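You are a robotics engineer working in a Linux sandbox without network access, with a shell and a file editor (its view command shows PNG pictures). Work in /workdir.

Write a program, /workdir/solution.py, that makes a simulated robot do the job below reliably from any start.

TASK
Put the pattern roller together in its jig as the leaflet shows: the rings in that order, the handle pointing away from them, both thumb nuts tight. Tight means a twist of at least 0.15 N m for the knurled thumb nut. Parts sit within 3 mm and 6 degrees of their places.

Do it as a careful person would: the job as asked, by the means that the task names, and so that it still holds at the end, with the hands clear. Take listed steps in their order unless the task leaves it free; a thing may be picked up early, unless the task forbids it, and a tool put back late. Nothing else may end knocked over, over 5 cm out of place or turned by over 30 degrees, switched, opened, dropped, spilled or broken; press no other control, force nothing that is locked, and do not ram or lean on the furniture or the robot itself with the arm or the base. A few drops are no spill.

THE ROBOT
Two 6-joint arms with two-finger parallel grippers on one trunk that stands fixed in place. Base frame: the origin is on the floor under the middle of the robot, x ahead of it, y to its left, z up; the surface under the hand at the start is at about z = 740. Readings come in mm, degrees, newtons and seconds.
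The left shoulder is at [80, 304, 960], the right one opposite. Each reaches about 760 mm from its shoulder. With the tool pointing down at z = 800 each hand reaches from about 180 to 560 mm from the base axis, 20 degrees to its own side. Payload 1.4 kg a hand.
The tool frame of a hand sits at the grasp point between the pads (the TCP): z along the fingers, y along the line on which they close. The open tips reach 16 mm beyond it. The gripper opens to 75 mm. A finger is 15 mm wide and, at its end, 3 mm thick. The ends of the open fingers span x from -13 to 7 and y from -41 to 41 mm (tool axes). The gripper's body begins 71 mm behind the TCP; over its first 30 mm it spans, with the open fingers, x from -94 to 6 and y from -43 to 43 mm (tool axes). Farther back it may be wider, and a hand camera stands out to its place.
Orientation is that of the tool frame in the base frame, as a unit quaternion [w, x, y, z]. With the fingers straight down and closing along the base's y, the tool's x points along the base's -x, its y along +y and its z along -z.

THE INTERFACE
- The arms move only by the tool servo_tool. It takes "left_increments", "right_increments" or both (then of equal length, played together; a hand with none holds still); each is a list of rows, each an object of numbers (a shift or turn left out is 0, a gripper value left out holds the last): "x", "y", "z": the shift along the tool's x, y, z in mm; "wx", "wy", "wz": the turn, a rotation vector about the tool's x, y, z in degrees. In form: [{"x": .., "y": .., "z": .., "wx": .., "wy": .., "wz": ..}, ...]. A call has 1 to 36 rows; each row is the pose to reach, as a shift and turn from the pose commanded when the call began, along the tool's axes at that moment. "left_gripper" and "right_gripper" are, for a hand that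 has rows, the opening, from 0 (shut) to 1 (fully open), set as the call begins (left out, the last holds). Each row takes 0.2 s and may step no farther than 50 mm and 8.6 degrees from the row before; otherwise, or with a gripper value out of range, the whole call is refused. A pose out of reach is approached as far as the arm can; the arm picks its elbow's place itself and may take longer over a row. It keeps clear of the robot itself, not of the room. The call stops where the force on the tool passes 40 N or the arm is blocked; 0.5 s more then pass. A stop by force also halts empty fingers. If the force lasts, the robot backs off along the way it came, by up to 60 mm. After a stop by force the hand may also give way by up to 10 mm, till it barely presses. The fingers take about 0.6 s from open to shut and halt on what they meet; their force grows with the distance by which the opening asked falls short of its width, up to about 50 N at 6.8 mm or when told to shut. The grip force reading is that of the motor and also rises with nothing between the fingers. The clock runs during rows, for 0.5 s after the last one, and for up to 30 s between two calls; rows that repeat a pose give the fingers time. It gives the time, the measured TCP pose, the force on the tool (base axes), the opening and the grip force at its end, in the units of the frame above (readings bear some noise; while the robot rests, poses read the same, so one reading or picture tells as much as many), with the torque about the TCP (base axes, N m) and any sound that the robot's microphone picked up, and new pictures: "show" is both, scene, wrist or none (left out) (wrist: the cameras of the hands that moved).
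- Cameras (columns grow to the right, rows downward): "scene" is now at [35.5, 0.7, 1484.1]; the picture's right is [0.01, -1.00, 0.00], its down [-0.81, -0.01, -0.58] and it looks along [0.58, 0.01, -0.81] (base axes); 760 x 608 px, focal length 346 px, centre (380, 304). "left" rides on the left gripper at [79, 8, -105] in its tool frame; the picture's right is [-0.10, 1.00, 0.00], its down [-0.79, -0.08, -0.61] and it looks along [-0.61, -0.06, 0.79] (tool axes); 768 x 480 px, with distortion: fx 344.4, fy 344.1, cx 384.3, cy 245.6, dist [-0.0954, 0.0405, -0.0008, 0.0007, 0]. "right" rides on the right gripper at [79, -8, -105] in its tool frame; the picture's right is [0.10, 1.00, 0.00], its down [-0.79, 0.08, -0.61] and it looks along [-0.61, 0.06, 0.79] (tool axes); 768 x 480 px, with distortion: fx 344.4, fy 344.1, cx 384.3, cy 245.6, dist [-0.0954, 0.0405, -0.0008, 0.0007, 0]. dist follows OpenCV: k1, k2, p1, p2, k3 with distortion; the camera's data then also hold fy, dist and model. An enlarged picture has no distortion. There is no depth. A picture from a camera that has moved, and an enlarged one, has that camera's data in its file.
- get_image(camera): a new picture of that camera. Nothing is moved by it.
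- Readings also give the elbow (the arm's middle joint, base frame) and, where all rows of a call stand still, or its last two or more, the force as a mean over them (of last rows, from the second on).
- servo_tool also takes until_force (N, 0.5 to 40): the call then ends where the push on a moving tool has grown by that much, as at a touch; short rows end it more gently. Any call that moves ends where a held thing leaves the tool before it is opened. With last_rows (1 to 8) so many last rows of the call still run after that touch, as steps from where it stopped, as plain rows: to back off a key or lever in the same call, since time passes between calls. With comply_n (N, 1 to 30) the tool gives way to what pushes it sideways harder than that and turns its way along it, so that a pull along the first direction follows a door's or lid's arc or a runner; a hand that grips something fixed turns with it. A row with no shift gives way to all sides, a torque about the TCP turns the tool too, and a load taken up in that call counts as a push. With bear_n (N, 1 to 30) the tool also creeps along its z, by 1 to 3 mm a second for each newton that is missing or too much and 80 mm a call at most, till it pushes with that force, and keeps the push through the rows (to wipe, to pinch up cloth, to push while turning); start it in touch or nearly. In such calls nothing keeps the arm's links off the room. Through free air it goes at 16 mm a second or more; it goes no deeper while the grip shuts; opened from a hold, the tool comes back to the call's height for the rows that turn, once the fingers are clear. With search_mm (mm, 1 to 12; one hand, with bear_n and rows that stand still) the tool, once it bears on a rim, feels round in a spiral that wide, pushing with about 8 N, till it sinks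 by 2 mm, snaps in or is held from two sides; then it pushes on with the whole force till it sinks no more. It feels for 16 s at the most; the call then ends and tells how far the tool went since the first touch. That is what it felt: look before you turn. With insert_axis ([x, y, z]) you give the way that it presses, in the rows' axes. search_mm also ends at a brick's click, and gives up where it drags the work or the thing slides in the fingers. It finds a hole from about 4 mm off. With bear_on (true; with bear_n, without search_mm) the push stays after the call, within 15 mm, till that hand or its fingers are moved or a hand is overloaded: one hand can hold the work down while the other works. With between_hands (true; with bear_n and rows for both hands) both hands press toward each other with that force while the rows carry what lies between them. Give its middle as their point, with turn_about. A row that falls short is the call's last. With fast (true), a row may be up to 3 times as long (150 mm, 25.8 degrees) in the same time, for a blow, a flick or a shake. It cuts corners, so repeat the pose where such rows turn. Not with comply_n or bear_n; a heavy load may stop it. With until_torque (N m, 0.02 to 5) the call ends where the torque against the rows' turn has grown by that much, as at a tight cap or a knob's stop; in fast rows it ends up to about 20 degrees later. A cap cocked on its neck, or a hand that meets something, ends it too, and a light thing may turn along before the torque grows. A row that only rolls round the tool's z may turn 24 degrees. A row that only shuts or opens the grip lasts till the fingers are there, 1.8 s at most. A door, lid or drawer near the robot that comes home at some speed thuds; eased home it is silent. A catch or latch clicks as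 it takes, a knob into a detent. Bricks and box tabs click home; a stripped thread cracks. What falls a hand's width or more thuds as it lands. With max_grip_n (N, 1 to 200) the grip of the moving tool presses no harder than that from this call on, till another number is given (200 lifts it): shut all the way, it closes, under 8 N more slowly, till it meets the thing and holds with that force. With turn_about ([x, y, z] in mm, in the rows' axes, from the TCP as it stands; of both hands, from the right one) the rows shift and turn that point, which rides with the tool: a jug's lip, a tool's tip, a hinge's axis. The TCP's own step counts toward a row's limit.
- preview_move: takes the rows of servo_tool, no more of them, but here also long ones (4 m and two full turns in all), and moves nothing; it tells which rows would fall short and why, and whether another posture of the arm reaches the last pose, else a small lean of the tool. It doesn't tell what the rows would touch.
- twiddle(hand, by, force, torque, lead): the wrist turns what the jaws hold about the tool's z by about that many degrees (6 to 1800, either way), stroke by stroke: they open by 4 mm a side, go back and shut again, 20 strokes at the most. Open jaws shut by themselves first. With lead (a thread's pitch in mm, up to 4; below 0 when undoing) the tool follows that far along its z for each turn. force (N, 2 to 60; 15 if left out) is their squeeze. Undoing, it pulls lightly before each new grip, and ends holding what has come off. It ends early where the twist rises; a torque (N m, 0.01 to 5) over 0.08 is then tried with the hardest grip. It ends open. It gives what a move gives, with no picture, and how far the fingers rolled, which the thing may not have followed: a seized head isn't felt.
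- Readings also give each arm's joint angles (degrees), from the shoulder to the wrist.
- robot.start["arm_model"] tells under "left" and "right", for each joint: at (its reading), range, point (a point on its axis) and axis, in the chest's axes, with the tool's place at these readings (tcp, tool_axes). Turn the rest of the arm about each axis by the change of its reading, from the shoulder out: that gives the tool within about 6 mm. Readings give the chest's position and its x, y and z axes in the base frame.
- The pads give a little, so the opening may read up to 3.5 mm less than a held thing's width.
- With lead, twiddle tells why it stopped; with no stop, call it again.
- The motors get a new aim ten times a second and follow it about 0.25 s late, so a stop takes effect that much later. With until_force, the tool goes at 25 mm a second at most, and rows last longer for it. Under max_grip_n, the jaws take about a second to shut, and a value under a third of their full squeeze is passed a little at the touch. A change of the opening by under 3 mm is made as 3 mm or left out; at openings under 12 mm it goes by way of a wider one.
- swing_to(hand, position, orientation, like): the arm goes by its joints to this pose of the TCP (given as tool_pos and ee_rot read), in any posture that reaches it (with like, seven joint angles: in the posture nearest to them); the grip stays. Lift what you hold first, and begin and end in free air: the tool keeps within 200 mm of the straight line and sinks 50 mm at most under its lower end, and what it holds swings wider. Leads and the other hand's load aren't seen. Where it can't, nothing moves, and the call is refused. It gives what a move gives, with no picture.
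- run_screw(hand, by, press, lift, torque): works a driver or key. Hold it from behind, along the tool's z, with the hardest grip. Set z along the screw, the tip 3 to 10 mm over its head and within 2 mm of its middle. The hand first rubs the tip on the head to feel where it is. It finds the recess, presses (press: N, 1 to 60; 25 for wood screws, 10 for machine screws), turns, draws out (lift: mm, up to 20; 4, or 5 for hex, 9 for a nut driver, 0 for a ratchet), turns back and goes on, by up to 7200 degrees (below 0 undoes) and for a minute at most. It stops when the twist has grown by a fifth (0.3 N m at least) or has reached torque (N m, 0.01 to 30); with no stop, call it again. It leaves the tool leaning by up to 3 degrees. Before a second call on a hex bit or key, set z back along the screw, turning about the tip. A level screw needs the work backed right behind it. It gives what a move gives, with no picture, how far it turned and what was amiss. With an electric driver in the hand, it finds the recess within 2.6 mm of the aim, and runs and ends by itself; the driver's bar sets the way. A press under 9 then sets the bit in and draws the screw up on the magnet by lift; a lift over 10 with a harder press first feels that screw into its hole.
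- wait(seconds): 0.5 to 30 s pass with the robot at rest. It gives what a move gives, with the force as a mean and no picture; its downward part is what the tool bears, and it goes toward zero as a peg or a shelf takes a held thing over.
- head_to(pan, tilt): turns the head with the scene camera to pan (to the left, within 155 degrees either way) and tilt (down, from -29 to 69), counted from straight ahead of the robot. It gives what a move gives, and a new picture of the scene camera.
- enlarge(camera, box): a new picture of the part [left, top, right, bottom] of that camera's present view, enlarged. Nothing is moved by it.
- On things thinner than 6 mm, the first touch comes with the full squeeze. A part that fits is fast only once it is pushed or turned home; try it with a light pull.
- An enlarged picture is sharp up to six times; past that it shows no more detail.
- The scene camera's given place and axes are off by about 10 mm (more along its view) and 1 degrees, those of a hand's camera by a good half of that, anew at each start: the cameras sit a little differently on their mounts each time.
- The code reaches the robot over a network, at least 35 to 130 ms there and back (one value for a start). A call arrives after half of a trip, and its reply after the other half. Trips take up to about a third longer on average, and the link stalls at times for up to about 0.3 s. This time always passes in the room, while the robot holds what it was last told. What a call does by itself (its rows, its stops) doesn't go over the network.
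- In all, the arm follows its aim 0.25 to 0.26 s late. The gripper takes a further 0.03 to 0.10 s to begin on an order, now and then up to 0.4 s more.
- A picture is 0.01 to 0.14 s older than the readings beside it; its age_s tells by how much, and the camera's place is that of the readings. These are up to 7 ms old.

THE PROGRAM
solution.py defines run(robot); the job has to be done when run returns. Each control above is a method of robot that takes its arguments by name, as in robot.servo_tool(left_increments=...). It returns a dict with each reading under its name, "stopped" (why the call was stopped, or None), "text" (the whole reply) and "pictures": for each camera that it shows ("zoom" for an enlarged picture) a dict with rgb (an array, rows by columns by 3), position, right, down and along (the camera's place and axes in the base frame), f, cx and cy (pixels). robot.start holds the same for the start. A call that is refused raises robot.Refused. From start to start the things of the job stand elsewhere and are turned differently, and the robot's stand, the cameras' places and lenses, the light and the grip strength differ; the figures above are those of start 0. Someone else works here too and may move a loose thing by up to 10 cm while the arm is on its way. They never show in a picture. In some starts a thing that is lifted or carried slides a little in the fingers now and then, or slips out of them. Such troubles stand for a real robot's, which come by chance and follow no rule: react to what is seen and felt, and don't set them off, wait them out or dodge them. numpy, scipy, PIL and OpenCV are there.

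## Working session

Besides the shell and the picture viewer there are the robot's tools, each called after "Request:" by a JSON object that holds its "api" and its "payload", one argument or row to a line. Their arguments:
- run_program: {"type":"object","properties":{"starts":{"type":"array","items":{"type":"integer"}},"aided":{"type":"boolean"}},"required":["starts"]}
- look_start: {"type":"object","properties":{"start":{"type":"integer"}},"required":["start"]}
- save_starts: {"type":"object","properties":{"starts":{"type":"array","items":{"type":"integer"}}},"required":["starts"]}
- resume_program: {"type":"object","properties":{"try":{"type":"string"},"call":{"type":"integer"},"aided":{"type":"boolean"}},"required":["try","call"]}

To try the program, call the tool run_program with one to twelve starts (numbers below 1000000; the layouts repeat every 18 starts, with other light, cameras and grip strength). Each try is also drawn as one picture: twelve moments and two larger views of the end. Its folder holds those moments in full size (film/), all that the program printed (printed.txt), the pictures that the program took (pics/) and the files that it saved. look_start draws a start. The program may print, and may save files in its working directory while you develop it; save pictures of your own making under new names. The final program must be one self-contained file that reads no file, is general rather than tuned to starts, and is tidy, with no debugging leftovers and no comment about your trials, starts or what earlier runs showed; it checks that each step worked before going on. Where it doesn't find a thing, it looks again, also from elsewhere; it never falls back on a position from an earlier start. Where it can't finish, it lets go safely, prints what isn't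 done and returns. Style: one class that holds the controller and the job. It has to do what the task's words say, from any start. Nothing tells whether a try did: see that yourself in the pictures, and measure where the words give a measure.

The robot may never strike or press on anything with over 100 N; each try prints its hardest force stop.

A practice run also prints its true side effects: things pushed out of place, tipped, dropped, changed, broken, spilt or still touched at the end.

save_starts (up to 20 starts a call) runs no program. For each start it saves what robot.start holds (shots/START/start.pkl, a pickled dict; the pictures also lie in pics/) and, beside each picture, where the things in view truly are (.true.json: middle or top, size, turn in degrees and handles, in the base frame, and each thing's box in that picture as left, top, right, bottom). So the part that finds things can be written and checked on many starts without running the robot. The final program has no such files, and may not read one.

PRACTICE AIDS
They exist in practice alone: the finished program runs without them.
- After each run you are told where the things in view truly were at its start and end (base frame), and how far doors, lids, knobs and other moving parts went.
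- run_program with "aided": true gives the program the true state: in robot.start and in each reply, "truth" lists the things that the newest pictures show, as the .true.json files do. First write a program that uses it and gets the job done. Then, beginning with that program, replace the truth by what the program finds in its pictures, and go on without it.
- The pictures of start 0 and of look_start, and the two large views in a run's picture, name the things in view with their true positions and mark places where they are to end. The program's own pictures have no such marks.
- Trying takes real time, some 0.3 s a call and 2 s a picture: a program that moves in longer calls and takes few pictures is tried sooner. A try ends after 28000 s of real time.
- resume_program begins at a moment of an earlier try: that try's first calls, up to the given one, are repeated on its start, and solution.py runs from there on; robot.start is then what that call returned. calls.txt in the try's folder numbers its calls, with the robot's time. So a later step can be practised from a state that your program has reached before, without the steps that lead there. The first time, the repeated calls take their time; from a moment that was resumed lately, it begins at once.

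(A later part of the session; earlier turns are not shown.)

```bash
cd /workdir && ls && wc -l src/* && cat build.sh && ls runs dev
```

```text
__pycache__
build.sh
dev
pics
runs
shots
solution.py
src
src_v4
start0
  124 src/a_head.py
  121 src/b_models.py
  174 src/c_vision.py
   72 src/d_scene.py
  159 src/e_parts.py
  167 src/f_arm.py
  183 src/g_plan.py
  134 src/h_move.py
  138 src/i_look.py
  141 src/j_work.py
   68 src/k_nuts.py
   89 src/y_main.py
  123 src/z_debug.py
 1693 total
#!/bin/bash
# build.sh [debug|final] ; build.sh resume TRY STEP [extra.py]
cd /workdir
cat src/[a-y]_*.py > solution.py
[ "$1" = final ] && exit
cat src/z_debug.py >> solution.py
if [ "$1" = resume ]; then python - "$2" "$3" <<'P'
import sys,pickle,base64,zlib
raw=open('/workdir/runs/%s/state%02d.pkl'%(sys.argv[1],int(sys.argv[2])),'rb').read(); t=pickle.loads(raw)['time']
open('/workdir/solution.py','a').write('RESUME = %r\n'%base64.b64encode(zlib.compress(raw)))
c=[l.split() for l in open('/workdir/runs/%s/calls.txt'%sys.argv[1])]
print('time',t,[x for x in c if x[3]=='servo_tool' and float(x[1])<=t+.11][-2:])
P
[ -n "$4" ] && cat "$4" >> solution.py
fi
python -m py_compile solution.py
dev:
an.py
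an2.py
an3.py
an4.py
an5.py
an6.py
an7.py
base.py
base2.py
bundle.pkl
bundle.py
bundle2.py
cal0.pkl
cal10.pkl
cal8.pkl
calib.txt
core.py
data.py
dims.py
dm.py
ed.py
fake.py
fr_left.pkl
fr_right.pkl
g1.py
kin.py
lab.py
m1.py
mont.py
mounts.npy
parts18.pkl
parts19.pkl
parts20.pkl
parts21.pkl
parts22.pkl
parts23.pkl
parts24.pkl
parts25.pkl
parts26.pkl
parts27.pkl
parts28.pkl
parts29.pkl
parts30.pkl
parts31.pkl
parts32.pkl
parts33.pkl
parts34.pkl
parts35.pkl
pnp0.py
reach.py
rs.py
t1.py
t10.py
t11.py
t12.py
t13.py
t14.py
t15.py
t16.py
t17.py
t18.py
t19.py
t2.py
t20.py
t21.py
t22.py
t23.py
t24.py
t25.py
t3.py
t4.py
t5.py
t6.py
t7.py
t8.py
t9.py
x1.py
x2.py
x3.py
x4.py
x5.py
x6.py
x7.py
x8.py
xlib.py

runs:
002_start1
003_start1
004_start0
005_start0
005_start10
005_start8
006_start10
007_start10
008_start10
009_start8
010_start18
010_start19
010_start20
010_start21
010_start22
010_start23
010_start24
010_start25
010_start26
011_start25
011_start27
011_start28
011_start29
011_start30
011_start31
011_start32
011_start33
011_start34
011_start35
012_start3
013_start5
014_start2
014_start5
015_start5
016_start5
017_start5
018_start5
019_start5
020_start5
021_start5
022_start5
023_start5
024_start19
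024_start21
024_start25
024_start27
024_start5
```

```bash
cd /workdir && cat src/a_head.py src/b_models.py
```

```text
"""Puts the pattern roller together in its jig.

Lengths are mm, angles degrees, poses 4 x 4 matrices. The world frame is the project board's: its origin
is the middle of the board's top, x points away from the robot and z up. A part's z runs along its hole.
"""
from types import SimpleNamespace as Record

import cv2
import numpy as np
from numpy.linalg import inv, norm
from scipy.optimize import least_squares
from scipy.spatial import ConvexHull
from scipy.spatial.transform import Rotation

EYE = np.eye(4)
UP = np.array([0., 0., 1.])


def turn(axis, angle):
    """Turns about x, y or z (0, 1 or 2) by one angle or an array of them."""
    angle = np.radians(angle)
    i, j = (axis + 1) % 3, (axis + 2) % 3
    pose = np.tile(EYE, np.shape(angle) + (1, 1))
    pose[..., i, i] = pose[..., j, j] = np.cos(angle)
    pose[..., j, i] = np.sin(angle)
    pose[..., i, j] = -np.sin(angle)
    return pose


def shift(*offset):
    """Shifts by a vector, an array of vectors, or x, y and z."""
    offset = np.asarray(offset[0] if len(offset) == 1 else offset, float)
    pose = np.tile(EYE, offset.shape[:-1] + (1, 1))
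    pose[..., :3, 3] = offset
    return pose


def nudge(step, pivot=(0, 0, 0)):
    """Shifts the pivot by step[:3] and turns about it by the rotation vector step[3:]."""
    pose = EYE.copy()
    pose[:3, :3] = Rotation.from_rotvec(step[3:], degrees=True).as_matrix()
    pose[:3, 3] = step[:3] + pivot - pose[:3, :3] @ pivot
    return pose


def gap(a, b):
    """The shift and rotation vector, in the outer frame, that lead from pose a to pose b."""
    spin = Rotation.from_matrix(b[..., :3, :3] @ np.swapaxes(a[..., :3, :3], -1, -2))
    return np.concatenate([b[..., :3, 3] - a[..., :3, 3], spin.as_rotvec(degrees=True)], -1)


def moved(pose, step):
    return nudge(step, pose[:3, 3]) @ pose


def carry(pose, points):
    return points @ np.swapaxes(pose[..., :3, :3], -1, -2) + pose[..., None, :3, 3]


def unit(vector):
    return vector / (norm(vector, axis=-1, keepdims=True) + 1e-12)


def loop(z, half_x, half_y=None, corner=0., at=(0, 0), sides=40):
    """A level circle, or a level rectangle with rounded corners."""
    if half_y is None:
        half_y = corner = half_x
    else:
        sides = 16 if corner else 4
    angle = (np.arange(sides) + .5) * 2 * np.pi / sides
    ray = np.c_[np.cos(angle), np.sin(angle)]
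    flat = np.sign(ray) * [half_x - corner, half_y - corner] + corner * ray / np.cos(np.pi / sides) ** .67
    return np.c_[flat + at, np.full(sides, float(z))]


def lathe(*profile, **options):
    return np.vstack([loop(z, radius, **options) for z, radius in profile])


def block(low, high, half_x, half_y, corner=0., at=(0, 0), bevel=0.):
    levels = ((low, bevel), (low + bevel, 0), (high - bevel, 0), (high, bevel))
    return np.vstack([loop(z, half_x - cut, half_y - cut, corner and corner - cut, at) for z, cut in levels])


def shape(solids, marks=(), step=2.5, trust=1.):
    """A union of convex solids, cut up into short edges whose weight is the trust.

    Marks are further edges: (loop, 1 on top or -1 beneath, weight)."""
    edges, planes = [], []
    for points in solids:
        hull = ConvexHull(points)
        planes.append(np.unique(hull.equations.round(5), axis=0))
        for face, neighbours in enumerate(hull.neighbors):
            for corner, other in enumerate(neighbours):
                one, two = hull.equations[[face, other], :3]
                if face < other and one @ two < .9999:
                    crease = one @ two < (.8 if max(abs(one[2]), abs(two[2])) > .999 else .45)
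                    edges.append((*points[np.delete(hull.simplices[face], corner)], one, two, crease, trust))
    for points, side, weight in marks:
        edges += [(a, b, side * UP, side * UP, True, weight) for a, b in zip(points, np.roll(points, 1, 0))]
    pieces = [np.r_[a + (b - a) * (k + .5) / count, unit(b - a), one, two, crease, weight * norm(b - a) / count]
              for a, b, one, two, crease, weight in edges
              for count in [int(np.ceil(norm(b - a) / step))] for k in range(count)]
    pieces, corners = np.array(pieces), np.vstack(solids or [points for points, _, _ in marks])
    skin = np.vstack([corners, pieces[:, :3]])
    balls = [np.r_[points.mean(0), norm(points - points.mean(0), axis=1).max()] for points in solids]
    return Record(planes=planes, balls=np.array(balls), corners=corners, solids=solids,
                  skin=skin[np.unique((skin / 3).round(), axis=0, return_index=True)[1]],
                  point=pieces[:, :3], along=pieces[:, 3:6], faces=pieces[:, 6:12].reshape(-1, 2, 3),
                  crease=pieces[:, 12] > 0, weight=pieces[:, 13])


def depth(form, points):
    """How far points lie outside a shape; below zero inside."""
    return np.min([(points @ planes[:, :3].T + planes[:, 3]).max(-1) for planes in form.planes], 0)


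def crust(form, spacing):
    """Points all over a shape's surface."""
    low, high = form.corners.min(0), form.corners.max(0)
    grid = np.stack(np.meshgrid(*map(np.arange, low + .1, high, [1.5] * 3)), -1).reshape(-1, 3)
    outside = depth(form, grid)
    points = np.vstack([form.corners, grid[(outside < 0) & (outside > -1.6)]])
    return np.vstack([form.corners, points[np.unique((points / spacing).round(), axis=0, return_index=True)[1]]])


# The work: heights above the board, and the parts' shapes. The board's own height is a first guess.
BOARD_HEIGHT, TABLE, FOOT, SHOULDER, TIP = 752., -12., 8., 120.8, 141.8
JIG = shift(35, 20, 0)
ROUND_ROD, SQUARE_ROD = 25., -25.
ROD_ENDS = np.array([(0, y, z) for y in (-33, 33) for z in (100, TIP + 3)])
LYING = turn(1, 90)


def both_faces(half, loops):
    return [(points + side * half * UP, side, weight) for side in (1, -1) for points, weight in loops]


BOARD_TOP = shape([block(-.01, 0, 150, 380)], step=10)
BOARD = shape([block(TABLE + .5, 0, 149.5, 379.3)], step=8)
BENCH = shape([block(TABLE - 30, TABLE, 400, 600, at=(185, 0))], step=100)
FITTINGS = shape([block(0, FOOT - .15, 27.4, 52.4, at=JIG[:2, 3])]
                 + [block(0, 5, 20, 3, at=(-35, y)) for y in (-188, -212)]
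                 + [lathe((0, 3.5), (14, 3.5), at=(90, y), sides=16) for y in (-200, -260)])
FRAME = shape([lathe((FOOT, 3.97), (SHOULDER - .4, 3.97), (SHOULDER, 3.6), at=(0, ROUND_ROD), sides=32),
               block(FOOT, SHOULDER - .7, 3.9, 3.9, at=(0, SQUARE_ROD))]
              + [lathe((SHOULDER - drop, 2.96), (TIP - 1.4, 2.96), (TIP, 2), at=(0, y), sides=24)
                 for y, drop in ((ROUND_ROD, 0), (SQUARE_ROD, .7))],
              [(loop(FOOT, 13, 38, 4), 1, 1)], step=2)
RING = shape([lathe((-8.05, 18.3), (-6.9, 19.6), (6.9, 19.6), (8.05, 18.3), sides=56)],
             both_faces(8.05, [(loop(0, 18.3, sides=56), 1), (loop(0, 7.98), 3), (loop(0, 4.42), 3)]), trust=.4)
BUSH = shape([lathe((-4.05, 10.4), (-3.35, 11), (3.35, 11), (4.05, 10.4))], both_faces(4.05, [(loop(0, 4.75), 2)]), step=1.5)
SLEEVE = shape([lathe((-22.2, 8.46), (-21.55, 8.95), (21.55, 8.95), (22.2, 8.46))], both_faces(22.2, [(loop(0, 6.25), 1)]))
NUT = shape([lathe((-2.8, 11.9), (-1.5, 12.25), (5.7, 12.25), (7.05, 11.4)), lathe((-7, 7.1), (-2.8, 7.1))],
            both_faces(7.05, [(loop(0, 3.64), 2)]), step=1.5)
PLATE = shape([block(-4, 4, 38, 13.05, 4.2)], both_faces(4, [(loop(0, 3.3, at=(x, 0), sides=24), 2) for x in (25, -25)]))
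HANDLE = shape([block(-12, 12, 12.05, 12.05, 3.2),
                carry(LYING, lathe((12, 7.5), (45, 11), (85, 12), (108, 10.4), (114, 5.1), sides=32))],
               both_faces(12, [(loop(0, 4.32, 4.32), 2)]))


# The hand, in the tool's frame. A finger's inner face is at y = 0.
FINGER_LINE = np.array([(-55.1, 2.5, -38), (-6.7, 0, 15.4), (6, 0, 16), (6, 3.1, 17.2), (6.3, 7.8, -10.7),
                        (6.4, 22, -45)])
FINGER_CUTS = [[(x, y, z) for x in (6.5, front) for y in (0, thick)]
               for z, front, thick in ((16, -7, 3), (-11, -31, 8), (-45, -69, 22), (-58, -94, 28), (-71, -94, 30))]
FINGER_LINES = {side: shape([], [(FINGER_LINE * (1, side, 1), -1, 1)], step=1.) for side in (1, -1)}
FINGERS = {side: shape([np.array(cuts) * (1, side, 1) for cuts in (FINGER_CUTS[0] + FINGER_CUTS[1],
                                                                   sum(FINGER_CUTS[1:], []))]) for side in (1, -1)}
PALM = shape([block(-101, -71, 51, 46, at=(-44, 0)), lathe((-205, 36), (-101, 32), at=(-44, 0), sides=12),
              block(-137, -113, 48, 18, at=(28, 0)), carry(shift(79, 0, -105) @ turn(1, -37.5), block(-30, 0, 18, 27))])
FINGER_CRUST, PALM_CRUST = crust(FINGERS[1], 5), crust(PALM, 8)

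# The arm: offsets from joint to joint, the joints' axes and ranges, and (link, kg, centre) of its masses.
LINKS = np.array([(20., 0, 0), (0, 0, 264), (-60, 0, 245), (0, 0, 74), (0, 0, 0)])
AXES, TOOL = (2, 1, 1, 1, 0, 2), np.array([44.2, 0, 166.3])
LOWEST, HIGHEST = np.array([-148, -88, 25, -88, 2, -118]), np.array([173, 118, 175, 88, 178, 118])
MASSES = [(1, 1.4, (0, 0, 132)), (2, 1., (-30, 0, 122)), (3, .45, (0, 0, 50)), (4, .4, (0, 0, 20)), (5, .7, (5, 0, 70))]
# Its errors: joint offsets, joint sag per N m, the stand's pose and the camera's mount.
USUAL_ERRORS = np.r_[np.zeros(6), 0, .04, .05, .7, .9, 1.2, np.zeros(12)]
ERROR_SPREAD = np.array([.5, .7, 1.2, 2, 2, 3.5, .01, .1, .3, .4, .5, 1, 12, 12, 12, 1, 1, 1, 6, 6, 6, .5, .5, .5])
# The play between the first joint's motor and its link, either way.
BACKLASH = .13

# What the hands keep out of: the things at the table's ends and, in the base frame, the robot.
CLUTTER = shape([block(TABLE, 105, 200, 120, at=(260, y)) for y in (-535, 535)], step=500)
TRUNK = shape([block(700, 880, 150, 600), lathe((700, 70), (1500, 70), sides=12)]
              + [lathe((700, 92), (1080, 92), at=(60, y), sides=12) for y in (-300, 300)], step=500)
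MARGINS = np.array([2., 4, 7, 12, 22])
CELL, FLOOR_PLAN = 1.5, np.mgrid[-600:460:1.5, -700:700:1.5].astype(np.float32)
PARKED = np.array([-35, -1.5, 97, 84.5, 90, -35])
PAD, STANDOFF, GRIP_FORCE = np.array([-.5, 0, 6]), 55., 30.


def kind(form, colour, count, width, rests, leans=(), holds=None, twins=None):
    """What is known of a kind of part.

    Rests and leans are how it may lie, holds the frames on whose y the fingers close across its width,
    twins the turns that make no difference to it."""
    spins = turn(2, np.arange(0, 360, 10))
    return Record(form=form, colour=colour, count=count, width=width, rests=rests, leans=leans,
                  half=form.corners[:, 2].max(), round=holds is None, holds=spins if holds is None else np.array(holds),
                  twins=np.array([*spins, *spins @ FLIP] if twins is None else twins))


FLIP, ABOUT_TURN = turn(0, 180), turn(2, 180)
AROUND, HALF_AROUND = np.arange(0, 360, 30), np.arange(0, 180, 15)
DISC_RESTS = [EYE, *turn(2, HALF_AROUND) @ LYING]
DISC_LEANS = [*turn(2, AROUND) @ turn(1, 18), *turn(2, AROUND) @ turn(1, 35)]
KINDS = {
    'teal ring': kind(RING, 'teal', 2, 40, DISC_RESTS, DISC_LEANS),
    'pink ring': kind(RING, 'pink', 2, 40, DISC_RESTS, DISC_LEANS),
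    'yellow ring': kind(RING, 'yellow', 2, 40, DISC_RESTS, DISC_LEANS),
    'sleeve': kind(SLEEVE, 'black', 2, 18, DISC_RESTS),
    'plate': kind(PLATE, 'red', 1, 26, [*turn(2, np.arange(0, 180, 6)), *turn(2, np.arange(0, 180, 10)) @ turn(0, 90)],
                  holds=[shift(x, 0, 0) @ way for x in (0, -12, 12, -24, 24) for way in (EYE, ABOUT_TURN)],
                  twins=[EYE, FLIP, ABOUT_TURN, FLIP @ ABOUT_TURN]),
    'handle': kind(HANDLE, 'wood', 1, 22, [pose @ turn(0, roll) for pose in turn(2, np.arange(0, 360, 6)) for roll in (0, 90)],
                   holds=[shift(x, 0, 0) @ turn(0, roll) @ way for x in (38, 58) for roll in HALF_AROUND
                          for way in (EYE, ABOUT_TURN)], twins=[EYE, FLIP]),
    'nut': kind(NUT, 'brass', 2, 24, [EYE, FLIP, *turn(2, np.arange(0, 360, 20)) @ LYING],
                [*turn(2, AROUND) @ turn(1, 30), *turn(2, AROUND) @ turn(1, 150)], twins=turn(2, np.arange(0, 360, 10))),
    'bush': kind(BUSH, 'white', 2, 22, DISC_RESTS, DISC_LEANS),
}


def step_of(index, name, y, z):
    """A step of the leaflet: a part's seat on the frame, the rims that its underside passes, and where it is let go."""
    half = KINDS[name].half
    rims = [rim for rim in (TIP, SHOULDER) if rim > z - half + 5]
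    drop = {'handle': 1., 'plate': 3., 'nut': 7.}.get(name) or np.clip(SHOULDER - 10 + half - z, 3.5, 50)
    return Record(index=index, name=name, pose=shift(0, y, z) @ turn(2, -90), rims=rims, drop=drop)


STEPS = [step_of(index, *seat) for index, seat in enumerate([
    ('bush', ROUND_ROD, 12), ('sleeve', SQUARE_ROD, 30), ('teal ring', ROUND_ROD, 24), ('yellow ring', ROUND_ROD, 40),
    ('pink ring', ROUND_ROD, 56), ('handle', SQUARE_ROD, 64), ('pink ring', ROUND_ROD, 72), ('teal ring', ROUND_ROD, 88),
    ('yellow ring', ROUND_ROD, 104), ('bush', ROUND_ROD, 116), ('sleeve', SQUARE_ROD, 98), ('plate', 0, 124.5),
    ('nut', ROUND_ROD, 135.5), ('nut', SQUARE_ROD, 135.5)])]
# Where to feel for a hole, along and across the camera's line of sight.
FEELERS = [(0, 0), (0, 0), (0, 0), (-.5, 0), (.5, 0), (0, 0), (-1, 0), (1, 0), (0, .5), (0, -.5), (-1.5, 0), (1.5, 0)]
# The twists at which a nut counts as run down and as tight, in N m.
SNUG, TIGHT = .12, .25
```

```bash
cd /workdir && cat src/f_arm.py src/h_move.py
```

```text
    # ---------------------------------------------------------------- the arms and their errors

    @staticmethod
    def links(side, angles):
        """The frames of an arm's six joints in the base frame; side is 1 for the right arm, -1 for the left."""
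        frames, signed = [EYE], (angles - (0, 0, 0, 0, 90, 0)) * (side, 1, 1, 1, side, side)
        for k, offset in enumerate([(60, -300 * side, 960), *LINKS]):
            frames.append(frames[-1] @ shift(offset) @ turn(AXES[k], signed[..., k]))
        return frames[1:]

    @staticmethod
    def solve(side, tool):
        """The joint angles that put the tool at a pose in the base frame."""
        wrist = tool[..., :3, 3] - tool[..., :3, :3] @ TOOL - (60, -300 * side, 960)
        heading = np.degrees(np.arctan2(wrist[..., 1], wrist[..., 0]))
        local = turn(2, -heading) @ tool
        pitch = np.arctan2(local[..., 0, 2], local[..., 2, 2]) % (2 * np.pi)
        out = norm(wrist[..., :2], axis=-1) - LINKS[0][0] - LINKS[3][2] * np.sin(pitch)
        up = wrist[..., 2] - LINKS[3][2] * np.cos(pitch)
        upper, lower = norm(LINKS[1]), norm(LINKS[2])
        bend = np.arccos(np.clip((out ** 2 + up ** 2 - upper ** 2 - lower ** 2) / (2 * upper * lower), -1, 1))
        shoulder = np.arctan2(out, up) - np.arctan2(lower * np.sin(bend), upper + lower * np.cos(bend))
        elbow = bend - np.arctan2(LINKS[2][0], LINKS[2][2])
        return np.degrees(np.stack([side * np.radians(heading), shoulder, elbow, pitch - shoulder - elbow,
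                                    np.pi / 2 - side * np.arcsin(local[..., 1, 2].clip(-1, 1)),
                                    side * np.arctan2(local[..., 1, 0], local[..., 1, 1])], -1))

    def loads(self, side, angles):
        """The torque of the arm's weight at each joint, in N m."""
        frames = self.links(side, angles)
        weights = [(k, kg * 9.81e-3, frames[k][..., :3, :] @ (*middle, 1)) for k, kg, middle in MASSES]
        moments = [sum(np.cross(UP, place - frame[..., :3, 3]) * weight for k, weight, place in weights if k >= joint)
                   for joint, frame in enumerate(frames)]
        torques = [(moment * frame[..., :3, axis]).sum(-1) for moment, frame, axis in zip(moments, frames, AXES)]
        return np.stack(torques, -1) * (side, 1, 1, 1, side, side)

    def stand(self, errors):
        return nudge(errors[12:18]) @ self.base

    def forward(self, arm, angles, errors=None, loads=None):
        """Where the tool truly is, in the world, at these joint readings."""
        errors = arm.errors if errors is None else errors
        bent = angles + errors[:6] + errors[6:12] * (self.loads(arm.side, angles) if loads is None else loads)
        return self.stand(errors) @ self.links(arm.side, bent)[-1] @ shift(TOOL)

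    def backward(self, arm, tool):
        """The joint readings at which the tool is at a pose in the world."""
        bent = self.solve(arm.side, inv(arm.bias @ self.stand(arm.errors)) @ tool) - arm.errors[:6]
        return bent - arm.errors[6:12] * self.loads(arm.side, bent)

    def reading(self, arm):
        pose = shift(self.state[arm.name + '_tool_pos'])
        pose[:3, :3] = Rotation.from_quat(np.roll(self.state[arm.name + '_ee_rot'], -1)).as_matrix()
        return pose

    def motors(self, arm):
        return self.solve(arm.side, self.reading(arm))

    def angles(self, arm):
        return self.motors(arm) + (arm.play, 0, 0, 0, 0, 0)

    def tool(self, arm):
        return arm.bias @ self.forward(arm, self.angles(arm))

    @staticmethod
    def mount(arm):
        return moved(arm.mount, arm.errors[18:])

    def new_arm(self, name, side):
        arm = Record(name=name, side=side, errors=USUAL_ERRORS.copy(), bias=EYE, sights=[], fingers=None, held=None,
                     play=0., scatter=np.zeros(6), doubt=1.)
        arm.mount = inv(self.reading(arm)) @ self.as_view(self.robot.start['pictures'][name]).pose
        arm.size = np.array(self.robot.start['pictures'][name]['rgb'].shape[1::-1])
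        arm.lens = self.as_view(self.robot.start['pictures'][name])
        return arm

    def calibrate(self, arm):
        """Fits the joints' offsets and sag, the arm's stand and the camera's mount to all that was sighted."""
        angles, cameras, weights = (np.array(column) for column in zip(*arm.sights))
        loads = self.loads(arm.side, angles)

        def misses(errors):
            mount = moved(arm.mount, errors[18:])
            miss = np.einsum('nij,nj->ni', weights, gap(cameras, self.forward(arm, angles, errors, loads) @ mount))
            return np.r_[(miss / (1 + (miss / 3) ** 2) ** .25).ravel(), arm.fingers[1] @ gap(arm.fingers[0], mount),
                         (errors - USUAL_ERRORS) / ERROR_SPREAD]

        arm.errors = least_squares(misses, arm.errors, method='lm').x

    @staticmethod
    def whitener(information, floor):
        """The matrix that turns a pose's miss into standard deviations, for a model good to the floor."""
        return np.linalg.cholesky(inv(inv(information + 1e-6 * np.eye(6)) + np.diag(np.square(floor)))).T

    # ---------------------------------------------------------------- the hand cameras

    def fingers(self, arm, forms=FINGERS):
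        half = self.state[arm.name + '_gripper_width'] / 2
        return [(form, self.tool(arm) @ shift(0, side * half, 0)) for side, form in forms.items()]

    def hand_view(self, arm, points=None):
        """A picture without distortion from the hand: all of its view, or the part that holds the points."""
        arm.lens.pose = self.tool(arm) @ self.mount(arm)
        middle, half = arm.size / 2, arm.size / 2
        if points is not None:
            pixels = self.project(arm.lens, points)[0].clip(0, arm.size)
            half = half * np.clip(((np.ptp(pixels, axis=0) + 24) / arm.size).max(), 1 / 5, 1)
            middle = np.clip((pixels.min(0) + pixels.max(0)) / 2, half, arm.size - half)
        box = [int(edge) for edge in (*(middle - half), *(middle + half))]
        return self.as_view(self.robot.enlarge(camera=arm.name, box=box)['pictures']['zoom'], arm.lens.pose)

    def sight_fingers(self, arm):
        """Measures the camera's place on the hand from the outline of the open fingers."""
        tool, lines = self.tool(arm), self.fingers(arm, FINGER_LINES)
        view = self.hand_view(arm, carry(tool, np.array([(-20, -62, 0), (20, 62, 30), (-20, 0, -30)])))
        camera, tries = view.pose, []
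        for back in range(-16, 17, 2):
            view.pose = camera @ shift(0, 0, back)
            score, slide = self.seek(view, lines, 16)
            tries.append((score, inv(slide) @ view.pose))
        view.pose = max(tries, key=lambda found: found[0])[1]
        motion, share, information = self.fit([view], lines, view.pose[:3, 3], (8, 8, 8, .5, .5, .5),
                                              reaches=(12, 8, 5, 3, 2, 2))
        if share > .6:
            axes = np.kron(np.eye(2), tool[:3, :3])
            arm.fingers = inv(motion @ tool) @ view.pose, self.whitener(information, [.1] * 3 + [.02] * 3) @ axes
            arm.errors[18:] = gap(arm.mount, arm.fingers[0])

    def take_bearings(self, arm):
        """Measures the hand's place against all that is known, and learns from it. Tells whether it could."""
        arm.bias = EYE
        view, screens = self.hand_view(arm), self.fingers(arm) + self.carried(arm)
        screens += self.roller([step for step in self.seated if step.name == 'handle'])[1:]
        things = [(BOARD, EYE), (FITTINGS, EYE), *self.loose(),
                  *self.roller([step for step in self.seated if step.name != 'handle'])]
        slack = max(2, 12 / (1 + len(arm.sights))) * np.array([1, 1, 1, .3, .3, .3])
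        believed, best = view.pose, (0.,)
        for widening in (0, 1, 2) if arm.sights else (1, 1, 1.5):
            view.pose = believed
            if widening:
                view.pose = inv(self.align(view, things, widening * slack, screens)) @ believed
            motion, share, information = self.fit([view], things, view.pose[:3, 3], slack, screens, (8, 6, 4, 3, 2, 2))
            if share > best[0] + .03:
                best = share, inv(motion) @ view.pose, information
            if share > .82:
                break
        if best[0] < .68:
            return False
        arm.sights.append((self.angles(arm), best[1], self.whitener(best[2], [.5] * 3 + [.12] * 3)))
        self.calibrate(arm)
        arm.bias = best[1] @ inv(self.tool(arm) @ self.mount(arm))
        return True

    def loose(self, without=None):
        return [(KINDS[part.name].form, part.pose) for part in self.parts if part is not without]

    def roller(self, seated=None):
        seated = self.seated if seated is None else seated
        return [(FRAME, self.frame)] + [(KINDS[step.name].form, self.frame @ step.pose) for step in seated]

    def world(self, without=None):
        """The shapes and poses of all that stands still."""
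        return [(BOARD, EYE), (FITTINGS, EYE), *self.roller(), *self.loose(without)]

    def carried(self, arm):
        return [(KINDS[arm.held.name].form, self.tool(arm) @ arm.held.pose)] if arm.held else []

    # ---------------------------------------------------------------- moving

    def rows(self, arm, angles):
        tools = self.links(arm.side, np.vstack([self.motors(arm) - arm.scatter, angles]))[-1] @ shift(TOOL)
        steps = gap(EYE, inv(tools[0]) @ tools[1:])
        return [dict(zip(('x', 'y', 'z', 'wx', 'wy', 'wz'), map(float, step))) for step in steps]

    def servo(self, arm, rows, **options):
        """Plays the rows. Any stop but a wanted one is a setback."""
        self.state = self.robot.servo_tool(**{arm.name + '_increments': rows}, **options)
        if self.state['stopped']:
            arm.scatter = np.zeros(6)
        if arm.held and self.width(arm) < KINDS[arm.held.name].width / 2:
            arm.held = None
            raise RuntimeError('it slipped out of the fingers')
        if self.state['stopped'] and not any(name.startswith('until') for name in options):
            raise RuntimeError(self.state['stopped'])

    def width(self, arm):
        return self.state[arm.name + '_gripper_width']

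    def grip(self, arm, opening, force=GRIP_FORCE):
        self.servo(arm, [{}], max_grip_n=force, **{arm.name + '_gripper': min(1., float(opening) / 75)})

    def strides(self, arm, path):
        """The lengths and turns of the tool's steps along a path of joint readings."""
        tools = self.links(arm.side, path)[-1] @ shift(TOOL)
        return norm(gap(tools[:-1], tools[1:]).reshape(-1, 2, 3), axis=2).T

    def densify(self, arm, corners):
        legs = [corners[0][None]]
        for one, two in zip(corners, corners[1:]):
            length, angle = self.strides(arm, np.linspace(one, two, 6)).sum(1)
            legs.append(np.linspace(one, two, int(max(length / 8, angle / 2.5)) + 2)[1:])
        return np.vstack(legs)

    def follow(self, arm, path, pace, spin=6.5, pushing=False, **options):
        """Leads the arm along a path of joint readings, by at most the pace (mm) and spin in a row.

        The arm lands with some scatter. Only what it misses beyond that is made up for in the next move,
        and nothing of what it misses while pushing."""
        length, angle = self.strides(arm, path)
        clock = np.r_[0, np.cumsum(np.maximum(length / pace, angle / spin) + 1e-6)]
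        ticks = np.linspace(0, clock[-1], int(clock[-1]) + 2)[1:]
        aims = np.array([np.interp(ticks, clock, joint) for joint in path.T]).T
        link, lead = path[0, 0], -arm.play
        for aim in aims:
            if abs(aim[0] - link) > .04:
                link, lead = aim[0], BACKLASH * np.sign(aim[0] - link)
            aim[0] += lead
        for piece in np.array_split(aims, len(aims) // 30 + 1):
            link = self.angles(arm)[0]
            self.servo(arm, self.rows(arm, np.vstack([piece, piece[-1]])), **options)
            motors = self.motors(arm)
            for motor in *piece[:0 if self.state['stopped'] else -2, 0], motors[0]:
                link = np.clip(link, motor - BACKLASH, motor + BACKLASH)
            arm.play = link - motors[0]
            if self.state['stopped']:
                return
            arm.doubt += .15 + (.08 * length.sum() + .2 * angle.sum()) ** 2
            gain = 0 if pushing else arm.doubt / (arm.doubt + 1)
            arm.scatter, arm.doubt = (1 - gain) * (motors - piece[-1]), (1 - gain) * arm.doubt

    def joint_path(self, arm, tools):
        """The joint readings that lead from where the hand is through poses of the tool."""
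        path = self.backward(arm, np.array([self.tool(arm), *tools]))
        return path - path[0] + self.angles(arm)

    def line(self, arm, tool):
        start = self.tool(arm)
        return self.joint_path(arm, [moved(start, gap(start, tool) * share) for share in np.linspace(0, 1, 13)[1:]])

    def glide(self, arm, tool, pace=10., **options):
        self.follow(arm, self.line(arm, tool), pace, **options)

    def miss(self, arm, tool):
        return norm(gap(self.tool(arm), tool) * (1, 1, 1, .4, .4, .4))

    def reach(self, arm, tool, tolerance=1., pace=10.):
        """Glides to a pose and makes up for what the soft joints fall short by."""
        for _ in range(4):
            if self.miss(arm, tool) > tolerance:
                self.glide(arm, tool, pace)
            if self.miss(arm, tool) > 9:
                break
        if self.miss(arm, tool) > tolerance + 2.5:
            self.shunned.append((arm.name, tool))
            raise RuntimeError(f"the {arm.name} hand can't get to its place")

    def allowed(self, arm, path):
        """Whether the robot would follow a path of joint readings, keeping clear of its own body."""
        rows = self.rows(arm, path[np.linspace(0, len(path) - 1, 13)[1:].astype(int)])
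        return 'fall short' not in self.robot.preview_move(**{arm.name + '_increments': rows})['text']

    def travel(self, arm, goal, anyway=False):
        """Takes the arm to joint readings by the route that keeps clearest of everything. Tells whether it could."""
        maps, cloud = self.relief(), self.cloud(self.width(arm), arm.held)
        ends = np.array([self.angles(arm), goal])
        tools, routes = arm.bias @ self.forward(arm, ends), []
        for trial, level in enumerate([0, 110, 170, 200, 240, 290, *self.dice.uniform(150, 300, 30)]):
            rises = np.maximum(level - tools[:, 2, 3], 0)[:, None]
            vias = ends + self.backward(arm, shift(rises * UP) @ tools) - self.backward(arm, tools)
            vias += self.dice.normal(0, 8, vias.shape) * (trial > 5)
            vias = np.where(rises > 0, vias.clip(LOWEST + 4, HIGHEST - 4), ends)
            path = self.densify(arm, [ends[0], *vias, goal])
            kept = self.leeway(arm, path, cloud, maps)
            routes.append((np.interp(kept, (0, *MARGINS), (300, 40, 20, 10, 3, 1)).sum(), path, kept))
            if trial >= 5 and min(routes, key=lambda route: route[0])[2][3:].all():
                break
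        routes.sort(key=lambda route: route[0])
        for k, (cost, path, kept) in enumerate(routes + routes[:anyway]):
            if k == len(routes) or cost < routes[0][0] + 250 and self.allowed(arm, path):
                roomy = np.convolve(np.pad(kept, 3, 'edge'), np.ones(6) / 6, 'valid')[1:-1]
                self.follow(arm, path, np.interp(roomy, (4, 22), (8, 36)))
                return True
        return False

    def go_to(self, arm, tool, onward):
        """Parks the other arm and takes this one to a pose from which it can glide on to another.

        Tells whether it could; if not, the pose is shunned from now on."""
        for other in self.arms:
            if other is not arm:
                self.park(other)
        if self.travel(arm, self.backward(arm, tool)) and self.allowed(arm, self.line(arm, onward)):
            self.reach(arm, tool, 3.)
            return True
        self.shunned.append((arm.name, onward))
        return False

    def park(self, arm):
        if abs(self.angles(arm) - PARKED).max() > 6:
            self.travel(arm, PARKED, anyway=True)
```

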